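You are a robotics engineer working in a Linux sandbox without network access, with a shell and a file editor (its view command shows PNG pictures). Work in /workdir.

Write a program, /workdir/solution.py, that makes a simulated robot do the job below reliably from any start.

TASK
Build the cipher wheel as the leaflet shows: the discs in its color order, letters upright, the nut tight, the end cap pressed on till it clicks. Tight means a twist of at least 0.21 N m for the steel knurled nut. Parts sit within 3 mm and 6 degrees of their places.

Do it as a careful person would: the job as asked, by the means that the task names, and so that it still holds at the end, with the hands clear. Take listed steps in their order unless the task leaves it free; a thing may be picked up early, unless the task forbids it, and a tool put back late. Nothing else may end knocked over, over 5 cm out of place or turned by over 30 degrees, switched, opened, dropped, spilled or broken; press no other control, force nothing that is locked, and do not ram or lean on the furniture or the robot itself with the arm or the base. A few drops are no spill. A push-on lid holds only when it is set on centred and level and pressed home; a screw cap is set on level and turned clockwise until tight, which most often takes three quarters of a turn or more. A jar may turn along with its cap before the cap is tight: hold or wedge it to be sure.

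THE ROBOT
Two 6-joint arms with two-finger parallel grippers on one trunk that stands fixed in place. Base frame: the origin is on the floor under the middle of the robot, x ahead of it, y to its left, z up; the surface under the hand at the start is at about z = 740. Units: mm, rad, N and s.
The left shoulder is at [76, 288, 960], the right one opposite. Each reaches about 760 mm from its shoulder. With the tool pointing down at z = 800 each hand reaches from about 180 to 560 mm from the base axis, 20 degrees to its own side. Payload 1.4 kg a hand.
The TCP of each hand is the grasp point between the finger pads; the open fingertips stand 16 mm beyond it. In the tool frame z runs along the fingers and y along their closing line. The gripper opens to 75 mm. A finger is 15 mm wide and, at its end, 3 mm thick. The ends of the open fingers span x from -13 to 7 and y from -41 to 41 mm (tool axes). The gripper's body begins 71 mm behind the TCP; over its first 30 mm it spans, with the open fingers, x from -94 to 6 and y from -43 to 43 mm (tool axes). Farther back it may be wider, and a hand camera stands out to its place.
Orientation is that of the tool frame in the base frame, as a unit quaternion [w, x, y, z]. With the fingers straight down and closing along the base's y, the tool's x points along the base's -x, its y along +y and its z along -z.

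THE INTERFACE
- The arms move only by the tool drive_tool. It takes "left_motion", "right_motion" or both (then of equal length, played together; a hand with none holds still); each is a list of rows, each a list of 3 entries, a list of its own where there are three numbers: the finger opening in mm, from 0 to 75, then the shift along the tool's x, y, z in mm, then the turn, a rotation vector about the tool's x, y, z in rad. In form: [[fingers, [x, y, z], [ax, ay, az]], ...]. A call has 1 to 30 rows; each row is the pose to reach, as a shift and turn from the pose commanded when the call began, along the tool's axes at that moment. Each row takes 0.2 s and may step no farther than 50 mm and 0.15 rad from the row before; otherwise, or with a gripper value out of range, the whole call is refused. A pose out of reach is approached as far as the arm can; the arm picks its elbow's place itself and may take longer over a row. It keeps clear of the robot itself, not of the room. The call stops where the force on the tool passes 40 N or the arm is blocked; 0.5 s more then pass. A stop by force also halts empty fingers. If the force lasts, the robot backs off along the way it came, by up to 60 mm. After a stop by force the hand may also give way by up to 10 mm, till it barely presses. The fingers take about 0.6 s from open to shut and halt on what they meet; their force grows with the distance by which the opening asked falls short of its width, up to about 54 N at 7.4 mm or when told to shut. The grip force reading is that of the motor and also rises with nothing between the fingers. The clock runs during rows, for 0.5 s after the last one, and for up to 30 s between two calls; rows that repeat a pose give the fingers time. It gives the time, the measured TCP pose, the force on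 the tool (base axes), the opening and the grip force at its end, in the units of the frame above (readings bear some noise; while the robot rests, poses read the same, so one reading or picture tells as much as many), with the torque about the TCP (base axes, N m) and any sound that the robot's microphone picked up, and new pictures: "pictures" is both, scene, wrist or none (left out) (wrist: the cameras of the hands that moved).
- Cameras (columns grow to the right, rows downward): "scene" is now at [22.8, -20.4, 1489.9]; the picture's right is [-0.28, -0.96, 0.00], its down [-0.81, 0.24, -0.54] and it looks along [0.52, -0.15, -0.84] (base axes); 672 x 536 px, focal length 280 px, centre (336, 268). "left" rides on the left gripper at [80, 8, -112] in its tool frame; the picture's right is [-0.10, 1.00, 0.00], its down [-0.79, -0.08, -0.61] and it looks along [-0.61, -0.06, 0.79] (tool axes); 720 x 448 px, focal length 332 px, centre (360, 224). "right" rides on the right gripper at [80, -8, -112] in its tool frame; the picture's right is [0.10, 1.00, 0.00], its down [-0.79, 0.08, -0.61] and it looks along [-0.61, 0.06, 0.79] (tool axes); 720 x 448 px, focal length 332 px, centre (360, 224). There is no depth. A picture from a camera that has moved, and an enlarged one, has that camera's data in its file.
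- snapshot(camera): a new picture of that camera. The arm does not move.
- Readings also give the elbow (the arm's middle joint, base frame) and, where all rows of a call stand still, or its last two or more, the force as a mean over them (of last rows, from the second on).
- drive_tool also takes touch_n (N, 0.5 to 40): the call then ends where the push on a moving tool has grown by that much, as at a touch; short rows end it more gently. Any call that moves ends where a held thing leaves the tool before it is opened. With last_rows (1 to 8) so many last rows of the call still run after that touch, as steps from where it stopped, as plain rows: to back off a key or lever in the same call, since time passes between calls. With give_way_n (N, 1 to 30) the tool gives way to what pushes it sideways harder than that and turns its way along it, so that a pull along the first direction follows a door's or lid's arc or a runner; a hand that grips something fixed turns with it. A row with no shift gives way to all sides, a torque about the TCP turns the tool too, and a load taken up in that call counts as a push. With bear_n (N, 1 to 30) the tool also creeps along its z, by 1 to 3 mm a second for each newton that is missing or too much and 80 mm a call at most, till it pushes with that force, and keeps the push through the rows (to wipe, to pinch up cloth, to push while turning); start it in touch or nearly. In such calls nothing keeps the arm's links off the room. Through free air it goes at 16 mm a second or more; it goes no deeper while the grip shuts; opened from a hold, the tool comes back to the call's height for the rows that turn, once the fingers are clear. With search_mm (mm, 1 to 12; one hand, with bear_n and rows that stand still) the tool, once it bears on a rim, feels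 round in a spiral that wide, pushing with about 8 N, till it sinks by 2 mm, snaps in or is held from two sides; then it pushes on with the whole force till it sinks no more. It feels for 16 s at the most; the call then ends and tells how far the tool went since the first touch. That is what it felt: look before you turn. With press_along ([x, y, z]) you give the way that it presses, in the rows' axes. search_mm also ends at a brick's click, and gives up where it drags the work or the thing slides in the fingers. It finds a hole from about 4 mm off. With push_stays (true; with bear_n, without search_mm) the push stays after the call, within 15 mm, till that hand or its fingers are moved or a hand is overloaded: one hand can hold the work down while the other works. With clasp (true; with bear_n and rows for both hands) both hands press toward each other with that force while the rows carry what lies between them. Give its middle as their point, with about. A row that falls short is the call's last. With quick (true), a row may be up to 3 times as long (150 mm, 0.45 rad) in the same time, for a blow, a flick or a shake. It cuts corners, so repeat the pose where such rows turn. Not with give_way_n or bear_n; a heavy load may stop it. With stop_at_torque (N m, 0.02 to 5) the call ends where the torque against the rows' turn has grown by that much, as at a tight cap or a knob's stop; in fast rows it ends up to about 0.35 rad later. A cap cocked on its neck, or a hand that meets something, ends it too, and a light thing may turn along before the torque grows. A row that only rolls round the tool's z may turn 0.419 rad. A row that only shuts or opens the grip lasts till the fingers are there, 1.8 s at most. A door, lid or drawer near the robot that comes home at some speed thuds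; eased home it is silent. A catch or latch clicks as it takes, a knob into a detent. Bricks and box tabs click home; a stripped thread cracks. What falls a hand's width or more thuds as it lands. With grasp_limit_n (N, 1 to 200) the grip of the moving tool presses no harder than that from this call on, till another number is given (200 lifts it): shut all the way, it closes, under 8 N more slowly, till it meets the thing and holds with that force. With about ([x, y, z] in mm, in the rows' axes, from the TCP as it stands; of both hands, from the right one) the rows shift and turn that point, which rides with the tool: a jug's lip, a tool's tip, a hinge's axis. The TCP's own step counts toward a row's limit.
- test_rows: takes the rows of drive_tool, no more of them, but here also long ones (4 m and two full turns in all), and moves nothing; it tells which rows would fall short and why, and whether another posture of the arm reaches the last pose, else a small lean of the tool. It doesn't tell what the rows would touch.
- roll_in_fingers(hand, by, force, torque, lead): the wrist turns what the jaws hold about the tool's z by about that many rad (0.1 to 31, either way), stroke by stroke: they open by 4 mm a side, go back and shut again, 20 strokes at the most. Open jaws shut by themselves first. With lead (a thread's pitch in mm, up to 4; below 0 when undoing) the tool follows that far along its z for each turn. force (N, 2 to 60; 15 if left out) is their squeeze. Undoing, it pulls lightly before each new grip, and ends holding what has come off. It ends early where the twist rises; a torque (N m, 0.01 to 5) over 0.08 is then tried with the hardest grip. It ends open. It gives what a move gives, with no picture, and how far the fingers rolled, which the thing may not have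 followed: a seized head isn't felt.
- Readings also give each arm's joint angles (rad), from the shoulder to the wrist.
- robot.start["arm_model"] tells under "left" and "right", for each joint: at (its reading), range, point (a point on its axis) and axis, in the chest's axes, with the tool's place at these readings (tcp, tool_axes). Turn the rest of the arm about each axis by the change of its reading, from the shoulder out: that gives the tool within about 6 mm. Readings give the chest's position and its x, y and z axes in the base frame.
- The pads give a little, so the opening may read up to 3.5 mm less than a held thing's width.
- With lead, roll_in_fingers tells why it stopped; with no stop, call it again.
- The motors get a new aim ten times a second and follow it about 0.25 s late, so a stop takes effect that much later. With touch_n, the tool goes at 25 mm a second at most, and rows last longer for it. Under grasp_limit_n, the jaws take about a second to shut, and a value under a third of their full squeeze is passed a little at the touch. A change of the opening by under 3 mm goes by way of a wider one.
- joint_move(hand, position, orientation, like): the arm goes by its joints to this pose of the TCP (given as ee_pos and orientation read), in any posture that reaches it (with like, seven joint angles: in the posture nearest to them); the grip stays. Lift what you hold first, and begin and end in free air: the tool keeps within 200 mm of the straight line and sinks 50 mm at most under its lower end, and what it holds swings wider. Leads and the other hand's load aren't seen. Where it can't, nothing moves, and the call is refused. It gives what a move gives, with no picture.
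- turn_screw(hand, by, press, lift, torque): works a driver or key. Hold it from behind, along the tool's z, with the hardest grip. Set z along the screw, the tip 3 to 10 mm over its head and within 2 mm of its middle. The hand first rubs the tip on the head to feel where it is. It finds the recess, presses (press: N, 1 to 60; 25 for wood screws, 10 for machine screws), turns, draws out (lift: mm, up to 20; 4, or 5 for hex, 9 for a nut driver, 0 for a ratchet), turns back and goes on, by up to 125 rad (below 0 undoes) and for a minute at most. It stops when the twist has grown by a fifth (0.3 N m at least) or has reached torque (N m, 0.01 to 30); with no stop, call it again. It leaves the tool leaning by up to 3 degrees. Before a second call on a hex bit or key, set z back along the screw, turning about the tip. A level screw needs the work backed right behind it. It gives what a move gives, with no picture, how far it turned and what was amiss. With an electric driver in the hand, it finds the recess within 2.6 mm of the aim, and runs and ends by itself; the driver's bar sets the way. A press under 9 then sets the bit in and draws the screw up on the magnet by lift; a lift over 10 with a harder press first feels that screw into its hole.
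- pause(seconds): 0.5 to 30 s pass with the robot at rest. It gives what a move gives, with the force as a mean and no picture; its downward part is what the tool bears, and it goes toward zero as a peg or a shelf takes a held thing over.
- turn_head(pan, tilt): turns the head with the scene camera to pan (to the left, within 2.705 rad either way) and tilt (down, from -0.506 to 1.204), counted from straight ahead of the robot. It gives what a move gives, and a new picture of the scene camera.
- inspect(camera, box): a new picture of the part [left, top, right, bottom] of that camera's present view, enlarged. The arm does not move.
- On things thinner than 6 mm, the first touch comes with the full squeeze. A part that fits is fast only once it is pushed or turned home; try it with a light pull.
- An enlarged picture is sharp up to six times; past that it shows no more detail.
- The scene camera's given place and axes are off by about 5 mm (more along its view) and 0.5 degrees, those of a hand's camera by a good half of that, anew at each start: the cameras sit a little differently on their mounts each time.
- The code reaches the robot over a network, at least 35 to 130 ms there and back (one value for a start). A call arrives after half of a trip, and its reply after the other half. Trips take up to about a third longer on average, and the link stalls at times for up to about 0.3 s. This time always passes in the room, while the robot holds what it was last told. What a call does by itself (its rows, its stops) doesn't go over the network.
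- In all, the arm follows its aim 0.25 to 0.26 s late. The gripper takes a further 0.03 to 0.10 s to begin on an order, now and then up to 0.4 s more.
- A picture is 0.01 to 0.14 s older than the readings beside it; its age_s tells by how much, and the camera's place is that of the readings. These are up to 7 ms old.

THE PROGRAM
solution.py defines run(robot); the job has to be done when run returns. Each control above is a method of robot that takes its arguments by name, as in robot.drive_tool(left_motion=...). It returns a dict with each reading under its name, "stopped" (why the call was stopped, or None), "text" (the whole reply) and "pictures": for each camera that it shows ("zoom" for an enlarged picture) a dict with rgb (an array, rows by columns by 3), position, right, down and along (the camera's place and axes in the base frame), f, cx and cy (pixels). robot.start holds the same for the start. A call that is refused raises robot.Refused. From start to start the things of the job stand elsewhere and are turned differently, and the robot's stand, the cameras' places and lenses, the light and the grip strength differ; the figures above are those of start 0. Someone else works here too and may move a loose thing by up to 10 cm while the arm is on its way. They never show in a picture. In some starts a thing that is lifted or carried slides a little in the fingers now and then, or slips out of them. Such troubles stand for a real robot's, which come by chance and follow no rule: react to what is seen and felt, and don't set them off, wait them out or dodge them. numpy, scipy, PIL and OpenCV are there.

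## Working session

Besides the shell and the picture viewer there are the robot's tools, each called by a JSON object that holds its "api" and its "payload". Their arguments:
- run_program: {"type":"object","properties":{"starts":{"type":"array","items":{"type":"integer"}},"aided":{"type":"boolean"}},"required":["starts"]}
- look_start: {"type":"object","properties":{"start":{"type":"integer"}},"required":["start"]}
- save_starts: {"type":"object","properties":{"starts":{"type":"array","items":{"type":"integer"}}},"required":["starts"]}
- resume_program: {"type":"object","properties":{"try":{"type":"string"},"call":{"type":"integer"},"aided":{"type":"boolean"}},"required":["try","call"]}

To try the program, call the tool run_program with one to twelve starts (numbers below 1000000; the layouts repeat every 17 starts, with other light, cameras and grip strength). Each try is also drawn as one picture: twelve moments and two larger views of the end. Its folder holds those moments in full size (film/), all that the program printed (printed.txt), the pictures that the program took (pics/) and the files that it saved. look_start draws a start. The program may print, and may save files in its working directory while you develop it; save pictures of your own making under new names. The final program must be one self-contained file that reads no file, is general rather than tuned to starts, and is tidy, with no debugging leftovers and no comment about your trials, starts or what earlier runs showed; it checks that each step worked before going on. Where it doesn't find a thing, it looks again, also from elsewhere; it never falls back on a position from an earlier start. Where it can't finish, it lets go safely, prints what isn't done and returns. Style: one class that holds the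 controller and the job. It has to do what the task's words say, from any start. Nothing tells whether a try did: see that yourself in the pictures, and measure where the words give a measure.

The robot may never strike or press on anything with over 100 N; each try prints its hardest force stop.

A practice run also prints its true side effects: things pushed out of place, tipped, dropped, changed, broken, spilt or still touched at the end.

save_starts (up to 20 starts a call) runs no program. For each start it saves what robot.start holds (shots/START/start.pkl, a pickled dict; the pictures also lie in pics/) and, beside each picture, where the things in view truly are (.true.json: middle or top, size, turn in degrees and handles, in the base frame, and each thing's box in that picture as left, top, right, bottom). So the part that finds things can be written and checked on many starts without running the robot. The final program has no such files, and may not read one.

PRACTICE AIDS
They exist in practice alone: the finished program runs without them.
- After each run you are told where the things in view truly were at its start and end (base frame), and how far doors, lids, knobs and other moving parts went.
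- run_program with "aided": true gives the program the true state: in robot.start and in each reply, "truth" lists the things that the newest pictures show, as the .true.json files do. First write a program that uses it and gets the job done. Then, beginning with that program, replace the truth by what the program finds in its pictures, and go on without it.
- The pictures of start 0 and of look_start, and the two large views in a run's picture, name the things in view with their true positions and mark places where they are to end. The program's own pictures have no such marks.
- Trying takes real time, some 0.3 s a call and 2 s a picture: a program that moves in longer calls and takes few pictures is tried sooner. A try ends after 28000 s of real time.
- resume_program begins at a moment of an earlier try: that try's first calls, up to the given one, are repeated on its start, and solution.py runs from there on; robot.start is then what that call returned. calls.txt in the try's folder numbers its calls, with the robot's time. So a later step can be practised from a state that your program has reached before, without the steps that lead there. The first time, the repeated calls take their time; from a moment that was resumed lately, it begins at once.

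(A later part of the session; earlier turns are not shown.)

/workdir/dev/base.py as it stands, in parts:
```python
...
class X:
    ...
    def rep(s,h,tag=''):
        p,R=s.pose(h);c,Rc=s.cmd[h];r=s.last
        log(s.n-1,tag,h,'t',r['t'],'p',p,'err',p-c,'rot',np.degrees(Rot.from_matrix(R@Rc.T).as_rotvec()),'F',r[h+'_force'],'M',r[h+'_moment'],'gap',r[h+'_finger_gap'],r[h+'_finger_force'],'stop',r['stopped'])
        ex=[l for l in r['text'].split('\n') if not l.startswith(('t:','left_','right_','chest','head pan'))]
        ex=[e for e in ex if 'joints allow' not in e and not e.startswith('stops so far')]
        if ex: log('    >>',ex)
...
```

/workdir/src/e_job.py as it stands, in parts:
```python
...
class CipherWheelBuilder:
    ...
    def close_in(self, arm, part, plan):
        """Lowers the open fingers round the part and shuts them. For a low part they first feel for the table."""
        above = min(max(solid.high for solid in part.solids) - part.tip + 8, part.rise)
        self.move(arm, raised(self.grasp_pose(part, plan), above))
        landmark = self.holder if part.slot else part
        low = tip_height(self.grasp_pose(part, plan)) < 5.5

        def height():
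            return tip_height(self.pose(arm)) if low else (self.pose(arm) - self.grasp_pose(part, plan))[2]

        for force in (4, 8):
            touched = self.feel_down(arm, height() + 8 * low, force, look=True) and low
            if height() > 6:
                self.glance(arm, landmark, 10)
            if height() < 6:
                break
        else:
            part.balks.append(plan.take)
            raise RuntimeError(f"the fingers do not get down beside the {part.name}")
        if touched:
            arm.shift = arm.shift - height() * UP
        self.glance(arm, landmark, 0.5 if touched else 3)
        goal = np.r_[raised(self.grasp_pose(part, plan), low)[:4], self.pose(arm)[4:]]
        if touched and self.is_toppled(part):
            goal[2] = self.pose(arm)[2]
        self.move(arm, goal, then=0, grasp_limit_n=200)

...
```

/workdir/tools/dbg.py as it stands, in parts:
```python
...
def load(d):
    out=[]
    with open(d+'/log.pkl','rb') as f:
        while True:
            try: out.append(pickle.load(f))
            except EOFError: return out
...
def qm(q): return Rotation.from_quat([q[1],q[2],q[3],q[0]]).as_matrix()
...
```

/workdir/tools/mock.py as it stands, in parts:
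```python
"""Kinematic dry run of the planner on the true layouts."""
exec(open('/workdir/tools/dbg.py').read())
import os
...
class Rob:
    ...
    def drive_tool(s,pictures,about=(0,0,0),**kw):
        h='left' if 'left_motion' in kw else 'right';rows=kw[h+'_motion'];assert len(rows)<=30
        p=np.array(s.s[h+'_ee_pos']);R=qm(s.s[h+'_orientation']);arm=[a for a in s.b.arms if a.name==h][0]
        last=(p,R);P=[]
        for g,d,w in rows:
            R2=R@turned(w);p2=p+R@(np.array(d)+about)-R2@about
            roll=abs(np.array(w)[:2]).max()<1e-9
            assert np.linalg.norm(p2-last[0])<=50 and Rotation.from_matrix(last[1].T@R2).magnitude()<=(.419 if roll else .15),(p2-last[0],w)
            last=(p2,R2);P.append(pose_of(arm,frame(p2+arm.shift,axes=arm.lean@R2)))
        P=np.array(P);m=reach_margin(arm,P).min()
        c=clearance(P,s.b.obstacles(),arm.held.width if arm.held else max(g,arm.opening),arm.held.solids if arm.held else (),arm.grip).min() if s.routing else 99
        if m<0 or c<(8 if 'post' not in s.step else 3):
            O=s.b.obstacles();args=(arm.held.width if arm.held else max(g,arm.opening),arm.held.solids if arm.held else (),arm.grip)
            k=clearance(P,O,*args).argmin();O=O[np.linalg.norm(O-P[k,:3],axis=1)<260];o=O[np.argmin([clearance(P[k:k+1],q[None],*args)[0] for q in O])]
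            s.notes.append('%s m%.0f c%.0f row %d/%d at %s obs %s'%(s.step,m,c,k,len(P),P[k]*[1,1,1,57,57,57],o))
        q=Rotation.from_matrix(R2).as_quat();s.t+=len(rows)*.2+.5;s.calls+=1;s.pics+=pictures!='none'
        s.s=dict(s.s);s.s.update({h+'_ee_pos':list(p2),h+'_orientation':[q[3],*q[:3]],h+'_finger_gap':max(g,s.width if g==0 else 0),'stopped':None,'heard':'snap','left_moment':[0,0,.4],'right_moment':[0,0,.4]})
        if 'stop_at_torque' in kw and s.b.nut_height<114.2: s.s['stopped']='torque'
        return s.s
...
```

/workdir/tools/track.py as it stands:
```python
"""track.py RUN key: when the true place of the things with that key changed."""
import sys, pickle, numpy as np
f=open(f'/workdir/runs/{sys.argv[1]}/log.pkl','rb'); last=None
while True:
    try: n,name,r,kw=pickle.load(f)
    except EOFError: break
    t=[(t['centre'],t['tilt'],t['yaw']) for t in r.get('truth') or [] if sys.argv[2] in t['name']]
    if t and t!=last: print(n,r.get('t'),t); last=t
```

{"api": "run_program", "payload": {"starts": [216,233,250,267,284,301,218,207], "aided": true}}

```text
start 216: the program ran to its end; ended at 688 s after 283 calls; force stops 0; side effects: none; picture: runs/043_start216/film.png
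truly, at the start (base frame, mm): green iron foot middle [414.0, 14.0, 810.0], turned -16.0 degrees; blue cipher disc middle [257.0, -117.0, 746.0], turned 67.0 degrees; yellow cipher disc middle [377.0, 323.0, 746.0], turned -19.0 degrees; red cipher disc middle [215.0, 298.0, 746.0], turned -163.0 degrees; white cipher disc middle [188.0, 73.0, 746.0], turned 162.0 degrees; purple cipher disc middle [408.0, 128.0, 746.0], turned -118.0 degrees; orange cipher disc middle [284.0, 131.0, 746.0], turned 18.0 degrees; teal cipher disc middle [288.0, 236.0, 746.0], turned 99.0 degrees; brass post middle [398.0, -118.0, 799.0], turned 80.0 degrees; brass post middle [390.0, -165.0, 799.0], turned 80.0 degrees; maple bridge middle [294.0, 2.0, 745.0], turned 102.0 degrees; steel knurled nut middle [217.0, 137.0, 747.0], turned 92.0 degrees; white end cap middle [224.0, 232.0, 750.0], turned -16.0 degrees; post holder middle [394.0, -141.0, 748.0], turned -100.0 degrees; brass thumb nut middle [275.0, 344.0, 747.0], turned 90.0 degrees; letter block middle [330.0, 390.0, 756.0], turned -87.0 degrees
truly, at the end (base frame, mm): green iron foot middle [318.0, 33.0, 810.0], turned -13.0 degrees; blue cipher disc middle [318.0, 33.0, 763.0], turned 83.0 degrees; yellow cipher disc middle [318.0, 33.0, 775.0], turned -63.0 degrees; red cipher disc middle [317.0, 33.0, 787.0], turned 133.0 degrees; white cipher disc middle [318.0, 33.0, 799.0], turned 109.0 degrees; purple cipher disc middle [318.0, 33.0, 811.0], turned -134.0 degrees; orange cipher disc middle [318.0, 33.0, 823.0], turned 57.0 degrees; teal cipher disc middle [318.0, 33.0, 835.0], turned 85.0 degrees; brass post middle [356.0, 24.0, 800.0], turned 91.0 degrees; brass post middle [279.0, 42.0, 800.0], turned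 111.0 degrees; maple bridge middle [318.0, 33.0, 848.0], turned 166.0 degrees; steel knurled nut middle [318.0, 33.0, 860.0], turned 7.0 degrees; white end cap middle [318.0, 33.0, 881.0], turned 19.0 degrees; red stamp handle middle [210.0, 520.0, 768.0], turned -90.0 degrees; cipher leaflet middle [341.0, -421.0, 873.0], turned -88.0 degrees; brass thumb nut middle [255.0, 398.0, 747.0], turned 90.0 degrees
truly, parts that move: crayon case lid turns from 0 (shut) to 115 (open) degrees: -0 at the start, -0 to -0 on the way, -0 at the end; hole punch lever turns from 0 (shut) to 27 (open) degrees: -0 at the start, -0 to -0 on the way, -0 at the end
Trying to set the foot within reach: the foot has been moved.
Trying to put on the first post: the first post has slipped out of the fingers.
Trying to put on the nut: the nut has slipped out of the fingers.
The cipher wheel is built.

start 233: the program ran to its end; ended at 707 s after 288 calls; force stops 0; side effects: none; picture: runs/043_start233/film.png
truly, at the start (base frame, mm): green iron foot middle [414.0, 14.0, 810.0], turned -16.0 degrees; blue cipher disc middle [257.0, -117.0, 746.0], turned 67.0 degrees; yellow cipher disc middle [377.0, 323.0, 746.0], turned -19.0 degrees; red cipher disc middle [215.0, 298.0, 746.0], turned -163.0 degrees; white cipher disc middle [188.0, 73.0, 746.0], turned 162.0 degrees; purple cipher disc middle [408.0, 128.0, 746.0], turned -118.0 degrees; orange cipher disc middle [284.0, 131.0, 746.0], turned 18.0 degrees; teal cipher disc middle [288.0, 236.0, 746.0], turned 99.0 degrees; brass post middle [398.0, -118.0, 799.0], turned 80.0 degrees; brass post middle [390.0, -165.0, 799.0], turned 80.0 degrees; maple bridge middle [294.0, 2.0, 745.0], turned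 102.0 degrees; steel knurled nut middle [217.0, 137.0, 747.0], turned 92.0 degrees; white end cap middle [224.0, 232.0, 750.0], turned -16.0 degrees; post holder middle [394.0, -141.0, 748.0], turned -100.0 degrees; brass thumb nut middle [275.0, 344.0, 747.0], turned 90.0 degrees; letter block middle [330.0, 390.0, 756.0], turned -87.0 degrees
truly, at the end (base frame, mm): green iron foot middle [415.0, 15.0, 810.0], turned -18.0 degrees; blue cipher disc middle [415.0, 15.0, 763.0], turned 99.0 degrees; yellow cipher disc middle [415.0, 15.0, 775.0], turned -48.0 degrees; red cipher disc middle [416.0, 15.0, 787.0], turned -142.0 degrees; white cipher disc middle [415.0, 15.0, 799.0], turned 135.0 degrees; purple cipher disc middle [415.0, 15.0, 811.0], turned -148.0 degrees; orange cipher disc middle [416.0, 15.0, 823.0], turned 19.0 degrees; teal cipher disc middle [416.0, 15.0, 835.0], turned 140.0 degrees; brass post middle [454.0, 3.0, 800.0], turned 37.0 degrees; brass post middle [378.0, 28.0, 800.0], turned 133.0 degrees; maple bridge middle [415.0, 15.0, 848.0], turned 161.0 degrees; steel knurled nut middle [415.0, 15.0, 860.0], turned 130.0 degrees; white end cap middle [415.0, 15.0, 881.0], turned 88.0 degrees; red stamp handle middle [210.0, 520.0, 768.0], turned -90.0 degrees; cipher leaflet middle [341.0, -421.0, 873.0], turned -88.0 degrees; brass thumb nut middle [255.0, 398.0, 747.0], turned 90.0 degrees
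truly, parts that move: crayon case lid turns from 0 (shut) to 115 (open) degrees: -0 at the start, -0 to -0 on the way, -0 at the end; hole punch lever turns from 0 (shut) to 27 (open) degrees: -0 at the start, -0 to -0 on the way, -0 at the end
Trying to put on the second post: the left arm does not get where it is sent.
The cipher wheel is built.

start 250: the program ran to its end; ended at 622 s after 240 calls; force stops 0; side effects: none; picture: runs/043_start250/film.png
truly, at the start (base frame, mm): green iron foot middle [414.0, 14.0, 810.0], turned -16.0 degrees; blue cipher disc middle [257.0, -117.0, 746.0], turned 67.0 degrees; yellow cipher disc middle [377.0, 323.0, 746.0], turned -19.0 degrees; red cipher disc middle [215.0, 298.0, 746.0], turned -163.0 degrees; white cipher disc middle [188.0, 73.0, 746.0], turned 162.0 degrees; purple cipher disc middle [408.0, 128.0, 746.0], turned -118.0 degrees; orange cipher disc middle [284.0, 131.0, 746.0], turned 18.0 degrees; teal cipher disc middle [288.0, 236.0, 746.0], turned 99.0 degrees; brass post middle [398.0, -118.0, 799.0], turned 80.0 degrees; brass post middle [390.0, -165.0, 799.0], turned 80.0 degrees; maple bridge middle [294.0, 2.0, 745.0], turned 102.0 degrees; steel knurled nut middle [217.0, 137.0, 747.0], turned 92.0 degrees; white end cap middle [224.0, 232.0, 750.0], turned -16.0 degrees; brass thumb nut middle [275.0, 344.0, 747.0], turned 90.0 degrees; letter block middle [330.0, 390.0, 756.0], turned -87.0 degrees; brass thumb nut middle [255.0, 398.0, 747.0], turned 90.0 degrees
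truly, at the end (base frame, mm): green iron foot middle [414.0, 15.0, 810.0], turned -16.0 degrees; blue cipher disc middle [415.0, 15.0, 763.0], turned 100.0 degrees; yellow cipher disc middle [414.0, 15.0, 775.0], turned -45.0 degrees; red cipher disc middle [414.0, 14.0, 787.0], turned -131.0 degrees; white cipher disc middle [414.0, 15.0, 799.0], turned 155.0 degrees; purple cipher disc middle [414.0, 15.0, 811.0], turned -147.0 degrees; orange cipher disc middle [415.0, 15.0, 823.0], turned 60.0 degrees; teal cipher disc middle [415.0, 15.0, 835.0], turned 142.0 degrees; brass post middle [453.0, 3.0, 800.0], turned 38.0 degrees; brass post middle [376.0, 26.0, 800.0], turned 129.0 degrees; maple bridge middle [414.0, 15.0, 848.0], turned 163.0 degrees; steel knurled nut middle [414.0, 15.0, 860.0], turned -64.0 degrees; white end cap middle [414.0, 15.0, 881.0], turned 96.0 degrees; red stamp handle middle [210.0, 520.0, 768.0], turned -90.0 degrees; cipher leaflet middle [341.0, -421.0, 873.0], turned -88.0 degrees; brass thumb nut middle [255.0, 398.0, 747.0], turned 90.0 degrees
truly, parts that move: crayon case lid turns from 0 (shut) to 115 (open) degrees: -0 at the start, -0 to -0 on the way, -0 at the end; hole punch lever turns from 0 (shut) to 27 (open) degrees: -0 at the start, -0 to -0 on the way, -0 at the end
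The cipher wheel is built.

start 267: the program ran to its end; ended at 919 s after 421 calls; force stops 0; side effects: none; picture: runs/043_start267/film.png
truly, at the start (base frame, mm): green iron foot middle [414.0, 14.0, 810.0], turned -16.0 degrees; blue cipher disc middle [257.0, -118.0, 746.0], turned 67.0 degrees; yellow cipher disc middle [377.0, 323.0, 746.0], turned -19.0 degrees; red cipher disc middle [215.0, 298.0, 746.0], turned -163.0 degrees; white cipher disc middle [188.0, 73.0, 746.0], turned 162.0 degrees; purple cipher disc middle [408.0, 128.0, 746.0], turned -119.0 degrees; orange cipher disc middle [284.0, 131.0, 746.0], turned 18.0 degrees; teal cipher disc middle [288.0, 236.0, 746.0], turned 99.0 degrees; brass post middle [398.0, -118.0, 799.0], turned 80.0 degrees; brass post middle [390.0, -165.0, 799.0], turned 80.0 degrees; maple bridge middle [294.0, 2.0, 745.0], turned 102.0 degrees; steel knurled nut middle [217.0, 137.0, 747.0], turned 92.0 degrees; white end cap middle [224.0, 232.0, 750.0], turned -16.0 degrees; post holder middle [394.0, -142.0, 748.0], turned -100.0 degrees; brass thumb nut middle [275.0, 344.0, 747.0], turned 90.0 degrees; letter block middle [330.0, 390.0, 756.0], turned -87.0 degrees
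truly, at the end (base frame, mm): green iron foot middle [414.0, 14.0, 810.0], turned -16.0 degrees; blue cipher disc middle [415.0, 14.0, 763.0], turned 100.0 degrees; yellow cipher disc middle [414.0, 14.0, 775.0], turned -45.0 degrees; red cipher disc middle [415.0, 14.0, 787.0], turned 4.0 degrees; white cipher disc middle [415.0, 14.0, 799.0], turned 135.0 degrees; purple cipher disc middle [414.0, 14.0, 811.0], turned -146.0 degrees; orange cipher disc middle [414.0, 14.0, 823.0], turned 30.0 degrees; teal cipher disc middle [414.0, 14.0, 835.0], turned 111.0 degrees; brass post middle [453.0, 3.0, 800.0], turned 37.0 degrees; brass post middle [376.0, 25.0, 800.0], turned 135.0 degrees; maple bridge middle [415.0, 14.0, 848.0], turned 163.0 degrees; steel knurled nut middle [414.0, 14.0, 860.0], turned 147.0 degrees; white end cap middle [414.0, 14.0, 881.0], turned -27.0 degrees; red stamp handle middle [210.0, 520.0, 768.0], turned -90.0 degrees; cipher leaflet middle [341.0, -421.0, 873.0], turned -88.0 degrees; brass thumb nut middle [255.0, 398.0, 747.0], turned 90.0 degrees
truly, parts that move: crayon case lid turns from 0 (shut) to 115 (open) degrees: -0 at the start, -0 to -0 on the way, -0 at the end; hole punch lever turns from 0 (shut) to 27 (open) degrees: -0 at the start, -0 to -0 on the way, -0 at the end
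Trying to put on the red disc: the red disc does not go on.
Trying to put on the red disc: the red disc does not go on.
Trying to put on the second post: the left arm does not get where it is sent.
Trying to press on the end cap: the end cap is not where it was seen.
The cipher wheel is built.

start 284: the program ran to its end; ended at 619 s after 236 calls; force stops 0; side effects: none; picture: runs/043_start284/film.png
truly, at the start (base frame, mm): green iron foot middle [414.0, 14.0, 810.0], turned -16.0 degrees; blue cipher disc middle [257.0, -118.0, 746.0], turned 67.0 degrees; yellow cipher disc middle [377.0, 323.0, 746.0], turned -19.0 degrees; red cipher disc middle [215.0, 298.0, 746.0], turned -163.0 degrees; white cipher disc middle [188.0, 73.0, 746.0], turned 162.0 degrees; purple cipher disc middle [408.0, 128.0, 746.0], turned -119.0 degrees; orange cipher disc middle [284.0, 131.0, 746.0], turned 18.0 degrees; teal cipher disc middle [288.0, 236.0, 746.0], turned 99.0 degrees; brass post middle [398.0, -118.0, 799.0], turned 80.0 degrees; brass post middle [390.0, -165.0, 799.0], turned 80.0 degrees; maple bridge middle [294.0, 2.0, 745.0], turned 102.0 degrees; steel knurled nut middle [217.0, 137.0, 747.0], turned 92.0 degrees; white end cap middle [224.0, 232.0, 750.0], turned -16.0 degrees; post holder middle [394.0, -142.0, 748.0], turned -100.0 degrees; brass thumb nut middle [275.0, 344.0, 747.0], turned 90.0 degrees; letter block middle [330.0, 390.0, 756.0], turned -87.0 degrees
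truly, at the end (base frame, mm): green iron foot middle [414.0, 15.0, 810.0], turned -16.0 degrees; blue cipher disc middle [415.0, 14.0, 763.0], turned 100.0 degrees; yellow cipher disc middle [414.0, 14.0, 775.0], turned -58.0 degrees; red cipher disc middle [414.0, 15.0, 787.0], turned -131.0 degrees; white cipher disc middle [414.0, 15.0, 799.0], turned 135.0 degrees; purple cipher disc middle [414.0, 15.0, 811.0], turned -137.0 degrees; orange cipher disc middle [415.0, 15.0, 823.0], turned 30.0 degrees; teal cipher disc middle [415.0, 15.0, 835.0], turned 141.0 degrees; brass post middle [453.0, 3.0, 800.0], turned 37.0 degrees; brass post middle [376.0, 26.0, 800.0], turned 142.0 degrees; maple bridge middle [414.0, 15.0, 848.0], turned 163.0 degrees; steel knurled nut middle [414.0, 15.0, 860.0], turned -75.0 degrees; white end cap middle [414.0, 15.0, 881.0], turned -124.0 degrees; cipher leaflet middle [341.0, -421.0, 873.0], turned -88.0 degrees; red stamp handle middle [210.0, 520.0, 768.0], turned -90.0 degrees; brass thumb nut middle [255.0, 398.0, 747.0], turned 90.0 degrees
truly, parts that move: crayon case lid turns from 0 (shut) to 115 (open) degrees: -0 at the start, -0 to -0 on the way, -0 at the end; hole punch lever turns from 0 (shut) to 27 (open) degrees: -0 at the start, -0 to -0 on the way, -0 at the end
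The cipher wheel is built.

start 301: the program ran to its end; ended at 587 s after 227 calls; force stops 0; side effects: none; picture: runs/043_start301/film.png
truly, at the start (base frame, mm): green iron foot middle [414.0, 14.0, 810.0], turned -16.0 degrees; blue cipher disc middle [257.0, -117.0, 746.0], turned 67.0 degrees; yellow cipher disc middle [377.0, 323.0, 746.0], turned -19.0 degrees; red cipher disc middle [215.0, 298.0, 746.0], turned -163.0 degrees; white cipher disc middle [188.0, 73.0, 746.0], turned 162.0 degrees; purple cipher disc middle [408.0, 128.0, 746.0], turned -118.0 degrees; orange cipher disc middle [284.0, 131.0, 746.0], turned 18.0 degrees; teal cipher disc middle [288.0, 236.0, 746.0], turned 99.0 degrees; brass post middle [398.0, -118.0, 799.0], turned 80.0 degrees; brass post middle [390.0, -165.0, 799.0], turned 80.0 degrees; maple bridge middle [294.0, 2.0, 745.0], turned 102.0 degrees; steel knurled nut middle [217.0, 137.0, 747.0], turned 92.0 degrees; white end cap middle [224.0, 232.0, 750.0], turned -16.0 degrees; brass thumb nut middle [275.0, 344.0, 747.0], turned 90.0 degrees; letter block middle [330.0, 390.0, 756.0], turned -87.0 degrees; post holder middle [394.0, -141.0, 748.0], turned -100.0 degrees
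truly, at the end (base frame, mm): green iron foot middle [414.0, 15.0, 810.0], turned -17.0 degrees; blue cipher disc middle [414.0, 15.0, 763.0], turned 98.0 degrees; yellow cipher disc middle [414.0, 15.0, 775.0], turned -45.0 degrees; red cipher disc middle [415.0, 15.0, 787.0], turned -132.0 degrees; white cipher disc middle [415.0, 15.0, 799.0], turned 138.0 degrees; purple cipher disc middle [414.0, 15.0, 811.0], turned -147.0 degrees; orange cipher disc middle [414.0, 15.0, 823.0], turned 40.0 degrees; teal cipher disc middle [414.0, 15.0, 835.0], turned 111.0 degrees; brass post middle [452.0, 3.0, 800.0], turned 37.0 degrees; brass post middle [376.0, 27.0, 800.0], turned 129.0 degrees; maple bridge middle [414.0, 15.0, 848.0], turned 162.0 degrees; steel knurled nut middle [414.0, 15.0, 860.0], turned 145.0 degrees; white end cap middle [414.0, 15.0, 881.0], turned 96.0 degrees; cipher leaflet middle [341.0, -421.0, 873.0], turned -88.0 degrees; red stamp handle middle [210.0, 520.0, 768.0], turned -90.0 degrees; brass thumb nut middle [255.0, 398.0, 747.0], turned 90.0 degrees
truly, parts that move: crayon case lid turns from 0 (shut) to 115 (open) degrees: -0 at the start, -0 to -0 on the way, -0 at the end; hole punch lever turns from 0 (shut) to 27 (open) degrees: -0 at the start, -0 to -0 on the way, -0 at the end
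The cipher wheel is built.

start 218: the program ran to its end; ended at 561 s after 243 calls; force stops 0; side effects: none; picture: runs/043_start218/film.png
truly, at the start (base frame, mm): green iron foot middle [615.0, -14.0, 810.0], turned -20.0 degrees; blue cipher disc middle [452.0, -265.0, 746.0], turned 60.0 degrees; yellow cipher disc middle [557.0, 143.0, 746.0], turned -105.0 degrees; red cipher disc middle [398.0, 165.0, 746.0], turned -170.0 degrees; white cipher disc middle [547.0, -123.0, 746.0], turned 149.0 degrees; purple cipher disc middle [458.0, 83.0, 746.0], turned -85.0 degrees; orange cipher disc middle [459.0, -184.0, 746.0], turned -89.0 degrees; teal cipher disc middle [500.0, 14.0, 746.0], turned 2.0 degrees; brass post middle [582.0, -223.0, 799.0], turned 76.0 degrees; brass post middle [571.0, -270.0, 799.0], turned 76.0 degrees; maple bridge middle [375.0, 2.0, 745.0], turned -107.0 degrees; steel knurled nut middle [604.0, 211.0, 747.0], turned 60.0 degrees; white end cap middle [435.0, -126.0, 750.0], turned 11.0 degrees; brass thumb nut middle [475.0, 244.0, 747.0], turned 90.0 degrees; post holder middle [577.0, -246.0, 748.0], turned -104.0 degrees; brass thumb nut middle [455.0, 298.0, 747.0], turned 90.0 degrees
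truly, at the end (base frame, mm): green iron foot middle [427.0, -58.0, 810.0], turned -20.0 degrees; blue cipher disc middle [428.0, -58.0, 763.0], turned 44.0 degrees; yellow cipher disc middle [427.0, -58.0, 775.0], turned -119.0 degrees; red cipher disc middle [428.0, -58.0, 787.0], turned 166.0 degrees; white cipher disc middle [427.0, -58.0, 799.0], turned 152.0 degrees; purple cipher disc middle [427.0, -58.0, 811.0], turned -90.0 degrees; orange cipher disc middle [427.0, -58.0, 823.0], turned -86.0 degrees; teal cipher disc middle [427.0, -58.0, 835.0], turned 16.0 degrees; brass post middle [465.0, -72.0, 800.0], turned 49.0 degrees; brass post middle [390.0, -44.0, 800.0], turned 58.0 degrees; maple bridge middle [427.0, -58.0, 848.0], turned 159.0 degrees; steel knurled nut middle [427.0, -58.0, 860.0], turned -17.0 degrees; white end cap middle [427.0, -58.0, 881.0], turned -26.0 degrees; red stamp handle middle [410.0, 420.0, 768.0], turned -90.0 degrees; letter block middle [425.0, 550.0, 756.0], turned -90.0 degrees; letter frame middle [474.0, 420.0, 765.0], turned -90.0 degrees
truly, parts that move: hole punch lever turns from 0 (shut) to 27 (open) degrees: -0 at the start, -0 to -0 on the way, -0 at the end; crayon case lid turns from 0 (shut) to 115 (open) degrees: -0 at the start, -0 to -0 on the way, -0 at the end
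The cipher wheel is built.

start 207: the program ran to its end; ended at 550 s after 252 calls; force stops 0; side effects: none; picture: runs/043_start207/film.png
truly, at the start (base frame, mm): green iron foot middle [553.0, 46.0, 810.0], turned -24.0 degrees; blue cipher disc middle [355.0, -158.0, 746.0], turned 25.0 degrees; yellow cipher disc middle [325.0, 248.0, 746.0], turned 93.0 degrees; red cipher disc middle [424.0, 93.0, 746.0], turned -98.0 degrees; white cipher disc middle [537.0, -99.0, 746.0], turned -161.0 degrees; purple cipher disc middle [366.0, 170.0, 746.0], turned 69.0 degrees; orange cipher disc middle [440.0, -102.0, 746.0], turned -28.0 degrees; teal cipher disc middle [500.0, 181.0, 746.0], turned -15.0 degrees; brass post middle [438.0, 19.0, 799.0], turned 93.0 degrees; brass post middle [440.0, -29.0, 799.0], turned 93.0 degrees; maple bridge middle [346.0, -14.0, 745.0], turned -100.0 degrees; steel knurled nut middle [566.0, 298.0, 747.0], turned 120.0 degrees; white end cap middle [397.0, 287.0, 750.0], turned 85.0 degrees; brass thumb nut middle [425.0, 344.0, 747.0], turned 90.0 degrees; brass thumb nut middle [405.0, 398.0, 747.0], turned 90.0 degrees; post holder middle [439.0, -5.0, 748.0], turned -87.0 degrees
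truly, at the end (base frame, mm): green iron foot middle [476.0, 153.0, 810.0], turned -23.0 degrees; blue cipher disc middle [477.0, 153.0, 763.0], turned 46.0 degrees; yellow cipher disc middle [476.0, 154.0, 775.0], turned 94.0 degrees; red cipher disc middle [477.0, 153.0, 787.0], turned -158.0 degrees; white cipher disc middle [477.0, 153.0, 799.0], turned -132.0 degrees; purple cipher disc middle [477.0, 153.0, 811.0], turned 69.0 degrees; orange cipher disc middle [476.0, 153.0, 823.0], turned -36.0 degrees; teal cipher disc middle [476.0, 153.0, 835.0], turned -54.0 degrees; brass post middle [513.0, 137.0, 800.0], turned 110.0 degrees; brass post middle [440.0, 169.0, 800.0], turned 111.0 degrees; maple bridge middle [476.0, 153.0, 848.0], turned -25.0 degrees; steel knurled nut middle [476.0, 153.0, 860.0], turned 52.0 degrees; white end cap middle [476.0, 153.0, 881.0], turned 83.0 degrees; red stamp handle middle [360.0, 520.0, 768.0], turned -90.0 degrees; cipher leaflet middle [447.0, -432.0, 873.0], turned -95.0 degrees; brass thumb nut middle [405.0, 398.0, 747.0], turned 90.0 degrees
truly, parts that move: crayon case lid turns from 0 (shut) to 115 (open) degrees: -0 at the start, -0 to -0 on the way, -0 at the end; hole punch lever turns from 0 (shut) to 27 (open) degrees: -0 at the start, -0 to -0 on the way, -0 at the end
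Trying to put on the teal disc: the fingers have not closed on the teal disc.
The cipher wheel is built.
```

```bash
cd /workdir && python3 tools/track.py 043_start216 knurled | tail -1; awk '/== add red/{c++} c==1' runs/043_start267/log.txt | grep -v "search_table\|showing\| - require\| - fetch\|has_landed" | cut -c1-170 | sed -n 1,42p
```

```text
266 651.7 [([318.0, 33.0, 860.0], 0, 7.0)]
 36  95.3 == add red disc
 36  95.3     plan left cost 7.4 tilt -10 take yaw 40
 37  99.1      drive l 13  [214.8 310.8 803.7] gap 65.9 F [0.2, 0.3, 0.3] M [0.0, 0.01, 0.03]  
 37  99.1     locate red m 0.70 q 0.68 d [ -7.4 -14.3   3.3] yaw 0.0 lean [0.1 0.1] 0.1s
 37  99.1     plan left cost 37.0 tilt -10 take yaw 40
 37  99.1     plan left cost 33.8 tilt -15 take yaw -40
 37  99.1     plan left cost 33.8 tilt -15 take yaw -40
 37  99.1     plan left cost 33.8 tilt -15 take yaw -40
 37  99.1     plan left cost 33.8 tilt -15 take yaw -40
 37  99.1     plan left cost 33.8 tilt -15 take yaw -40
 37  99.1     plan left cost 33.8 tilt -15 take yaw -40
 38 101.5      drive l 3  [209.1 298.5 805.5] gap 65.9 F [0.8, 0.1, 0.6] M [0.01, 0.01, 0.02]  
 38 101.5     locate red m 0.68 q 0.70 d [ 0.8  2.9 -3.6] yaw 0.0 lean [0.1 0.1] 0.1s
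 38 101.5  - grasp left red disc
 39 102.6      drive l 2  [209.3 299.9 778. ] gap 65.9 F [-0.7, -0.6, 0.2] M [-0.01, 0.03, -0.01]  
 40 104.4      drive l 6 {'touch_n': 4} [207.1 299.8 758.1] gap 65.9 F [0.2, 0.2, -0.6] M [0.02, 0.0, -0.02] TOUCH row 6  
 40 104.4     locate red m 0.00 q 0.00 d [0. 0. 0.] yaw 0.0 lean [0. 0.] 0.0s
 41 106.2      drive l 2  [211.2 301.1 761.2] gap 46.7 F [-0.4, 0.6, -0.9] M [-0.02, -0.03, -0.03]  
 42 107.5      drive l 4  [210.3 300.  789.7] gap 46.7 F [0.5, -0.7, -0.4] M [-0.02, 0.0, 0.0]  
 42 107.5     fit_held  m 0.45 q 0.56 d [-2.1  0.5 -0.8] rot [ 0.  -0.7  0.1] 0.1s
 42 107.5     put yaw (63, 3.5)
 42 107.5  - peek left red disc
 43 112.4      drive l 17  [431.3  52.2 919.3] gap 46.4 F [-1.8, 1.7, -0.6] M [-0.03, 0.0, 0.02]  
 43 112.4     fit_held SLID m 0.65 q 0.74 d [-1.8 -0.2  1.5] rot [-0.   1.7 -0. ] 0.1s
 43 112.4     locate_foot m 0.61 e 0.71 q 0.82 d [-7.7 -6.2 -4.1] yaw -0.9 lean [1.7 0.1] 0.5s
 43 112.4     OVER est [ 16.5  32.6 161.4] true [ 16.  32. 162.] tilt 5 ERR [ 0.5  0.8 -0.6]
 43 112.4  - line_up left red disc
 44 114.7      drive l 5  [414.6  18.9 903.8] gap 46.4 F [1.0, -0.1, 0.0] M [-0.02, -0.02, -0.03]  
 44 114.7     fit_held  m 0.64 q 0.75 d [ 0.1  0.  -0. ] rot [-0.   0.1 -0. ] 0.1s
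 44 114.7     locate_foot m 0.67 e 0.71 q 0.74 d [ 1.8  3.3 -0.9] yaw 0.2 lean [-0. -0.] 0.2s
 44 114.7     OVER est [ -1.7  -4.  146.9] true [ -1.  -4. 147.] tilt 5 ERR [-0.8  0.1 -0.1]
 45 115.9      drive l 2  [416.8  22.2 903.4] gap 46.4 F [0.3, -0.9, 0.7] M [0.02, 0.04, 0.0]  
 45 115.9     fit_held  m 0.65 q 0.75 d [ 0.2 -0.  -0.1] rot [-0.   0.1  0. ] 0.1s
 45 115.9     locate_foot m 0.70 e 0.74 q 0.76 d [ 0.9  0.8 -0. ] yaw 0.1 lean [-0.  0.] 0.1s
 45 115.9     OVER est [ -0.5  -1.6 146.6] true [  1.  -1. 146.] tilt 5 ERR [-1.5 -0.4  0.6]
 46 117.2      drive l 2  [417.6  24.  902.9] gap 46.4 F [-0.8, 0.3, 0.5] M [0.01, 0.02, 0.01]  
 46 117.2     fit_held  m 0.65 q 0.73 d [ 0.2  0.  -0.1] rot [-0.   0.2 -0. ] 0.1s
 46 117.2     locate_foot m 0.69 e 0.72 q 0.74 d [-0.  -0.1  0.1] yaw 0.0 lean [-0.  0.] 0.1s
 46 117.2     OVER est [  0.4   0.3 145.9] true [  1.   1. 146.] tilt 5 ERR [-0.7 -0.6 -0.1]
 46 117.2  - lower_in left red disc
 47 120.3      drive l 16 {'touch_n': 5} [416.4  23.  861.1] gap 46.4 F [-2.6, 0.5, -1.6] M [0.05, -0.05, -0.02] TOUCH row 11 
 48 121.4      drive l 8 {'touch_n': 9} [416.1  22.5 860.7] gap 46.4 F [-2.1, 0.7, -0.8] M [0.02, -0.01, 0.01] TOUCH row 3  
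```

```bash
cd /workdir && for s in 233 267; do grep -B6 -A3 "does not get where" runs/043_start$s/log.txt | cut -c1-330; awk '/does not get where/{c++} c==1' runs/043_start$s/log.txt | grep -m1 " plan "; done
```

```text
158 334.7      drive l 14  [423.8 185.2 852.4] gap 12.7 F [-0.1, -1.0, -1.1] M [0.01, 0.05, 0.04]  
159 336.8      drive l 10 {'touch_n': 4} [428.2 184.3 824.7] gap 12.7 F [0.0, 0.5, -1.4] M [0.0, 0.0, 0.0] TOUCH row 7  
160 338.0      drive l 3  [428.4 184.1 824.6] gap 13.5 F [0.1, -0.1, -0.2] M [-0.01, -0.02, -0.01]  
161 341.4      drive l 11  [456.9 173.9 827.5] gap 13.5 F [3.8, -1.3, 7.7] M [-0.01, -0.1, -0.03]  
162 343.5      drive l 4  [456.  175.2 827.7] gap 13.4 F [0.0, -0.3, -1.2] M [0.01, 0.01, 0.04]  
163 344.8      drive l 1  [456.  174.8 827.5] gap 12.9 F [0.3, 0.7, -1.4] M [-0.03, 0.0, 0.01]  
163 344.8 !! swivel the left arm does not get where it is sent
163 344.8 == back_off
164 346.0      drive l 3  [456.4 174.4 850.9] gap 12.9 F [-0.5, 0.2, -1.5] M [-0.04, -0.02, 0.0]  
164 346.0 == survey
187 402.6     plan left cost 3.6 tilt 10 take yaw -78
289 532.9      drive l 13  [465.1 170.  851. ] gap 12.7 F [1.7, -1.0, -1.8] M [0.03, 0.04, -0.01]  
290 535.0      drive l 10 {'touch_n': 4} [466.6 168.2 825.6] gap 12.7 F [-0.5, 0.7, -0.3] M [-0.01, -0.03, -0.04] TOUCH row 7  
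291 536.1      drive l 3  [467.2 167.6 825.5] gap 13.7 F [-1.2, 0.4, -0.5] M [0.02, -0.01, -0.02]  
292 539.7      drive l 11  [495.  159.6 828.3] gap 13.7 F [0.4, 0.5, 8.0] M [-0.02, -0.1, -0.05]  
293 541.9      drive l 4  [496.9 159.4 829.1] gap 13.7 F [3.0, -1.1, 0.9] M [0.01, 0.03, 0.02]  
294 542.7      drive l 1  [494.7 159.5 828.5] gap 12.8 F [-1.5, 0.0, -0.7] M [-0.01, -0.02, 0.02]  
294 542.7 !! swivel the left arm does not get where it is sent
294 542.7 == back_off
295 543.9      drive l 3  [494.7 160.1 851.9] gap 12.8 F [0.2, -0.2, -1.5] M [0.01, -0.03, -0.02]  
295 543.9 == survey
319 603.3     plan left cost 3.7 tilt 10 take yaw -78
```

```bash
cd /workdir && awk '/== add red/{c++} c>=1' runs/043_start267/log.txt | awk '/== add white/{exit} 1' | grep -A5 "lower_in\|!!" | grep "touch_n': 9\|OVER\|!!\|put yaw" | cut -c1-150 | sed -n 1,14p;  awk '/== add red/{c++} c>=1' runs/043_start267/log.txt | awk '/== add white/{exit} 1' | grep "put yaw\|!!\|release"; grep "  lean " runs/043_start267/log.txt;  awk '/== add second/{c++} c==1' runs/043_start233/log.txt | grep -v "search_table\|showing\| - require\| - fetch\|has_landed" | cut -c1-170 | sed -n 1,18p; awk '/does not get where/{c++} c==1' runs/043_start233/log.txt | grep "hangs\| - \| plan" | cut -c1-200 | head -12
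```

```text
 48 121.4      drive l 8 {'touch_n': 9} [416.1  22.5 860.7] gap 46.4 F [-2.1, 0.7, -0.8] M [0.02, -0.01, 0.01] TOUCH row 3  
 49 121.4     OVER est [ -0.2  -0.3 104.5] true [  0.   0. 104.] tilt 6 ERR [-0.3 -0.1  0.5]
 54 130.1      drive l 8 {'touch_n': 9} [415.9  22.3 859.5] gap 46.4 F [-1.2, 0.7, -1.2] M [0.08, -0.05, 0.04] TOUCH row 4  
 55 130.1     OVER est [ -0.2  -0.4 103.1] true [  0.   0. 102.] tilt 6 ERR [-0.2 -0.2  1.1]
 61 139.9      drive l 8 {'touch_n': 9} [415.9  22.6 861.3] gap 46.4 F [-2.2, -0.1, -0.8] M [0.05, 0.02, 0.0] TOUCH row 3  
 62 139.9     OVER est [ -0.3  -0.3 104.8] true [  0.   0. 104.] tilt 6 ERR [-0.4 -0.2  0.8]
 66 147.2      drive l 10 {'touch_n': 9} [415.   22.  859.2] gap 46.4 F [-0.3, -0.1, -1.4] M [0.02, -0.02, -0.02] TOUCH row 5  
 67 147.2     OVER est [ -0.1  -0.3 103.3] true [  0.   0. 103.] tilt 5 ERR [-0.2 -0.1  0.3]
 72 155.9      drive l 8 {'touch_n': 9} [416.5  23.1 860.4] gap 46.4 F [-1.9, 0.6, -1.8] M [0.01, -0.01, 0.01] TOUCH row 3  
 73 155.9     OVER est [ -0.2  -0.3 104. ] true [  0.   0. 103.] tilt 6 ERR [-0.3 -0.1  1. ]
 78 164.7      drive l 10 {'touch_n': 9} [415.5  21.7 853.1] gap 46.4 F [-2.4, 0.9, -1.5] M [0.01, -0.04, 0.0] TOUCH row 7  
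 79 164.7     OVER est [-0.3 -0.1 96.5] true [ 0.  0. 97.] tilt 4 ERR [-0.4 -0.  -0.5]
 84 173.6      drive l 8 {'touch_n': 9} [415.5  22.3 858.2] gap 46.4 F [-1.3, 0.8, -0.8] M [0.03, 0.02, -0.04] TOUCH row 4  
 85 173.6     OVER est [  0.   -0.3 102.3] true [  0.   0. 102.] tilt 6 ERR [-0.  -0.1  0.3]
 42 107.5     put yaw (63, 3.5)
 93 185.6 !! add the red disc does not go on
 98 192.8     put yaw (73, 4.2)
149 271.1 !! add the red disc does not go on
154 276.8     put yaw (-157, 3.8)
205 359.0  - release left
  7  22.1     lean [-5.8 -2.2  0.3] shift [-2.1  1.3 -0.4]
  9  32.5     lean [-0.4 -1.   1.3] shift [ 1.5 16.5 -1.5]
150 312.9 == add second post
150 312.9     plan left cost 18.2 tilt 40 take yaw -70
151 318.2      drive r 17  [ 154.8 -438.3  949. ] gap 19.8 F [-0.1, 1.1, -1.2] M [0.01, 0.02, -0.04]  
152 322.8      drive l 18  [372.6 -71.8 912.2] gap 30.1 F [-2.2, 2.2, -1.2] M [0.01, 0.01, -0.01]  
153 324.2      drive l 4  [ 390.2 -142.2  887.6] gap 30.1 F [-2.2, 2.5, -1.0] M [-0.01, 0.01, -0.01]  
153 324.2     locate grey m 0.29 q 0.77 d [  0.   -2.1 -10.3] yaw -0.1 lean [0.5 0.2] 0.1s
153 324.2     locate grey m 0.06 q 0.15 d [ 3.  -2.8 -2.4] yaw 0.5 lean [-0.6 -0. ] 0.1s
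153 324.2     locate grey m 0.03 q 0.15 d [-0.6  0.4  0.1] yaw 0.7 lean [-0.1 -0. ] 0.1s
153 324.2  - grasp left second post
154 325.7      drive l 2  [ 391.2 -146.1  866.5] gap 30.1 F [-2.3, 2.8, -0.6] M [-0.03, -0.01, 0.05]  
155 327.6      drive l 7 {'touch_n': 4} [ 389.7 -147.1  835.4] gap 30.1 F [0.4, -0.8, 0.7] M [0.0, 0.0, 0.01]  
155 327.6     locate grey m 0.57 q 0.73 d [-0.1 -0.6 -1.1] yaw 1.9 lean [0.4 0.6] 0.1s
156 328.9      drive l 2  [ 390.7 -146.7  833.3] gap 12.7 F [0.0, -1.1, 1.5] M [0.03, 0.03, -0.01]  
157 330.3      drive l 4  [ 388.3 -144.3  857.2] gap 12.7 F [0.5, 0.6, -2.4] M [-0.03, 0.0, 0.0]  
157 330.3     fit_held_post  q 0.75 d [-0.3  1.2 -0.6] rot [-0.5 -0.8  0.4] 0.0s
157 330.3  - right_post left
157 330.3  - swivel left
158 334.7      drive l 14  [423.8 185.2 852.4] gap 12.7 F [-0.1, -1.0, -1.1] M [0.01, 0.05, 0.04]  
168 350.4  - require foot
168 350.4  - has_landed_well second post
168 350.4  - fetch second post
168 350.4  - right_post left
168 350.4  - swivel left
174 365.8     hangs at 19.088592941732063 tool tilt 13.90442420835475 [([453.0, 3.0, 800.0], 0, 39.0), ([379.0, 300.0, 808.0], 36, 141.0)]
175 367.2  - swivel left
181 385.4     hangs at 26.000708076272456 tool tilt 15.602168018790692 [([453.0, 3.0, 800.0], 0, 39.0), ([401.0, 306.0, 810.0], 17, 146.0)]
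182 387.0     hangs at 35.14288327255783 tool tilt 24.76108105764314 [([453.0, 3.0, 800.0], 0, 39.0), ([399.0, 302.0, 869.0], 8, 146.0)]
182 387.0  - peek left second post
183 396.1  - line_up left second post
184 398.1  - lower_in left second post
```

```bash
cd /workdir && cat > tools/swv.py <<'E'
"""Swivels in the dev logs: the tool's tilt and the true tilt of the post, before and after."""
exec(open('/workdir/tools/dbg.py').read())
for d in sorted(glob.glob('/workdir/runs/0[34]*_start*')):
    if int(d.split('/')[-1][:3])<int(sys.argv[1]): continue
    try: L=load(d)
    except Exception: continue
    for i,(n,name,r,kw) in enumerate(L):
        if kw.get('grasp_limit_n')==1:
            h='left' if 'left_motion' in kw else 'right'
            tilt=lambda r: math.degrees(math.acos(-qm(r[h+'_orientation'])[2,2]))
            a=L[i+1][2]; nxt=None
            for m,_,q,k in L[i+2:i+9]:
                t=[t for t in q.get('truth') or [] if 'brass post' in t['name']]
                if t:
                    t=min(t,key=lambda t:np.linalg.norm(np.subtract(t['centre'],q[h+'_ee_pos']))); nxt=(round(tilt(q)),t['tilt']); break
            print(d.split('/')[-1],n,h[0],'tilt %.0f->%.0f'%(tilt(r),tilt(a)),'gap',L[i-1][2][h+'_finger_gap'],r[h+'_finger_gap'],a[h+'_finger_gap'],'grip',r[h+'_finger_force'],'moved %.0f'%np.linalg.norm(np.subtract(a[h+'_ee_pos'],r[h+'_ee_pos'])[:2]),'Fz',a[h+'_force'][2],'M %.2f'%np.linalg.norm(a[h+'_moment']),'then tool,post',nxt)
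E
python3 tools/swv.py 33
```

```text
034_start114 135 l tilt 36->14 gap 13.1 13.8 13.8 grip 6.1 moved 15 Fz 4.3 M 0.07 then tool,post (14, 11)
034_start148 160 r tilt 45->8 gap 12.7 13.6 13.6 grip 6.3 moved 10 Fz -2.1 M 0.05 then tool,post (16, 89)
034_start148 168 r tilt 50->2 gap 12.6 13.4 13.4 grip 5.7 moved 11 Fz -0.6 M 0.01 then tool,post (15, 90)
034_start148 223 r tilt 61->7 gap 12.9 13.7 13.8 grip 6.2 moved 8 Fz -1.5 M 0.05 then tool,post (16, 137)
034_start148 245 l tilt 57->4 gap 12.6 13.9 13.8 grip 6.4 moved 10 Fz -1.7 M 0.02 then tool,post (20, 152)
034_start148 253 l tilt 30->18 gap 12.8 13.6 13.6 grip 5.9 moved 8 Fz -1.6 M 0.04 then tool,post (18, 169)
034_start148 260 l tilt 30->18 gap 12.7 13.8 13.8 grip 5.9 moved 10 Fz -0.2 M 0.03 then tool,post (18, 151)
034_start148 278 l tilt 57->4 gap 13.0 13.5 13.5 grip 5.9 moved 10 Fz -0.6 M 0.05 then tool,post (20, 45)
034_start148 286 l tilt 31->18 gap 12.8 13.4 13.4 grip 5.8 moved 10 Fz -1.1 M 0.06 then tool,post (18, 17)
034_start148 293 l tilt 30->18 gap 12.9 13.6 13.6 grip 5.5 moved 9 Fz -0.4 M 0.06 then tool,post (18, 23)
034_start148 310 l tilt 56->5 gap 13.1 13.8 13.8 grip 5.8 moved 9 Fz -1.4 M 0.05 then tool,post (20, 131)
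034_start148 318 l tilt 28->18 gap 12.5 13.7 13.7 grip 5.9 moved 9 Fz -1.5 M 0.06 then tool,post (18, 164)
035_start3001 67 l tilt 50->17 gap 13.1 13.9 13.9 grip 4.7 moved 13 Fz 4.1 M 0.08 then tool,post (17, 9)
035_start3001 133 r tilt 58->58 gap 12.8 13.9 13.9 grip 5.2 moved 0 Fz 0.1 M 0.03 then tool,post (37, 146)
035_start3001 143 r tilt 33->15 gap 12.8 13.7 13.7 grip 5.1 moved 11 Fz 0.2 M 0.06 then tool,post (16, 135)
035_start3001 150 r tilt 31->15 gap 12.9 13.4 13.4 grip 4.6 moved 11 Fz -0.1 M 0.06 then tool,post (15, 174)
035_start3003 128 r tilt 63->10 gap 12.7 13.7 13.7 grip 6.3 moved 10 Fz 1.2 M 0.03 then tool,post (13, 15)
035_start3003 196 r tilt 65->12 gap 13.0 13.7 13.8 grip 5.1 moved 12 Fz 1.3 M 0.04 then tool,post (12, 177)
035_start3003 204 r tilt 35->9 gap 13.0 13.7 13.6 grip 6.2 moved 14 Fz -0.7 M 0.08 then tool,post (9, 139)
035_start3004 61 r tilt 61->8 gap 12.7 13.6 13.6 grip 5.9 moved 14 Fz 3.3 M 0.06 then tool,post (15, 176)
035_start3004 122 r tilt 59->8 gap 12.7 13.5 13.5 grip 6.0 moved 16 Fz 3.3 M 0.09 then tool,post (15, 3)
035_start3004 144 l tilt 39->18 gap 12.9 13.5 13.5 grip 5.8 moved 22 Fz 6.1 M 0.05 then tool,post (18, 13)
035_start3005 91 r tilt 59->6 gap 12.8 13.5 13.5 grip 5.6 moved 8 Fz -0.6 M 0.04 then tool,post (15, 36)
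035_start3005 99 r tilt 22->15 gap 12.6 13.5 13.5 grip 5.4 moved 8 Fz 4.1 M 0.03 then tool,post (15, 5)
035_start3006 55 r tilt 59->8 gap 12.8 13.6 13.8 grip 5.2 moved 13 Fz 3.7 M 0.09 then tool,post (15, 2)
035_start3007 38 r tilt 60->11 gap 12.9 13.5 13.8 grip 4.9 moved 14 Fz 3.6 M 0.09 then tool,post (16, 176)
035_start3008 55 r tilt 59->7 gap 12.8 13.9 13.9 grip 5.8 moved 13 Fz 2.0 M 0.09 then tool,post (15, 179)
036_start127 154 r tilt 62->7 gap 12.7 13.5 13.5 grip 4.8 moved 9 Fz -2.6 M 0.03 then tool,post (15, 43)
036_start127 174 r tilt 61->10 gap 12.9 13.5 13.8 grip 5.6 moved 17 Fz 3.6 M 0.08 then tool,post (15, 90)
036_start127 193 r tilt 59->9 gap 12.5 13.5 13.6 grip 5.0 moved 17 Fz 4.0 M 0.08 then tool,post (15, 90)
036_start127 237 r tilt 61->10 gap 13.0 13.6 13.7 grip 5.2 moved 14 Fz 3.5 M 0.08 then tool,post (15, 171)
037_start3003 58 r tilt 62->10 gap 12.8 13.6 13.6 grip 5.6 moved 8 Fz -1.2 M 0.03 then tool,post (12, 163)
037_start3003 108 r tilt 54->5 gap 12.9 13.8 13.8 grip 5.3 moved 18 Fz 4.4 M 0.07 then tool,post (19, 30)
037_start3003 116 r tilt 13->18 gap 13.0 13.3 13.4 grip 5.5 moved 7 Fz 5.4 M 0.06 then tool,post (18, 10)
037_start3004 84 l tilt 39->17 gap 12.9 13.5 13.9 grip 5.9 moved 18 Fz 6.7 M 0.10 then tool,post (17, 10)
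037_start3006 56 r tilt 61->8 gap 13.0 13.6 13.6 grip 5.1 moved 13 Fz 3.2 M 0.05 then tool,post (15, 3)
037_start3007 92 r tilt 62->11 gap 12.6 13.7 13.7 grip 4.8 moved 16 Fz 4.6 M 0.05 then tool,post (16, 3)
037_start3008 56 r tilt 58->7 gap 12.7 13.7 13.7 grip 5.5 moved 12 Fz 3.4 M 0.06 then tool,post (15, 178)
037_start3009 57 l tilt 47->6 gap 12.7 13.7 13.8 grip 5.4 moved 15 Fz 3.8 M 0.05 then tool,post (16, 13)
037_start3009 65 l tilt 32->16 gap 12.9 13.5 13.5 grip 4.8 moved 6 Fz -1.1 M 0.06 then tool,post (15, 40)
037_start3009 72 l tilt 57->14 gap 13.1 13.9 13.9 grip 6.1 moved 4 Fz -1.3 M 0.03 then tool,post (14, 22)
040_start3001 50 l tilt 52->0 gap 12.9 13.6 13.7 grip 5.1 moved 15 Fz 3.7 M 0.08 then tool,post (15, 11)
040_start3001 104 r tilt 59->7 gap 12.6 13.5 13.6 grip 5.3 moved 8 Fz -1.6 M 0.07 then tool,post (15, 156)
040_start3003 53 l tilt 47->3 gap 12.8 13.3 13.4 grip 5.4 moved 14 Fz 3.8 M 0.07 then tool,post (16, 173)
040_start3005 89 r tilt 61->19 gap 12.9 13.5 13.6 grip 6.1 moved 14 Fz 5.9 M 0.02 then tool,post (19, 6)
040_start3006 66 r tilt 57->7 gap 12.8 13.7 13.6 grip 5.2 moved 11 Fz 0.1 M 0.05 then tool,post (15, 38)
040_start3006 85 r tilt 58->8 gap 12.9 13.7 13.7 grip 5.7 moved 14 Fz 4.1 M 0.05 then tool,post (15, 175)
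040_start3007 37 r tilt 62->10 gap 13.0 13.7 13.7 grip 5.4 moved 9 Fz -0.2 M 0.05 then tool,post (16, 143)
040_start3007 45 r tilt 33->20 gap 13.3 13.4 13.8 grip 5.6 moved 9 Fz 4.3 M 0.07 then tool,post (19, 162)
040_start3007 64 r tilt 62->11 gap 12.8 13.4 14.2 grip 5.3 moved 16 Fz 4.4 M 0.04 then tool,post (15, 168)
040_start3009 55 l tilt 58->18 gap 12.8 13.5 13.5 grip 5.0 moved 17 Fz 3.8 M 0.05 then tool,post (18, 13)
043_start216 166 l tilt 38->17 gap 12.7 14.0 14.0 grip 5.4 moved 18 Fz 5.5 M 0.10 then tool,post (17, 10)
043_start233 160 l tilt 37->19 gap 12.7 13.5 13.5 grip 6.9 moved 30 Fz 7.7 M 0.10 then tool,post (13, 29)
043_start233 171 l tilt 37->14 gap 12.9 13.5 13.7 grip 6.2 moved 8 Fz -0.3 M 0.04 then tool,post (14, 34)
043_start233 178 l tilt 53->18 gap 13.0 13.7 13.8 grip 5.9 moved 19 Fz 4.7 M 0.08 then tool,post (18, 13)
043_start250 128 l tilt 37->15 gap 13.0 13.4 13.5 grip 6.0 moved 12 Fz 3.5 M 0.05 then tool,post (15, 7)
043_start267 291 l tilt 36->18 gap 12.7 13.7 13.7 grip 5.6 moved 29 Fz 8.0 M 0.11 then tool,post (13, 27)
043_start267 302 l tilt 36->13 gap 12.8 13.6 13.7 grip 5.6 moved 5 Fz -0.1 M 0.04 then tool,post (13, 38)
043_start267 309 l tilt 54->17 gap 12.8 13.6 13.7 grip 6.2 moved 20 Fz 5.8 M 0.08 then tool,post (17, 14)
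043_start284 129 l tilt 36->16 gap 12.8 13.8 13.8 grip 5.8 moved 20 Fz 6.0 M 0.13 then tool,post (16, 14)
```

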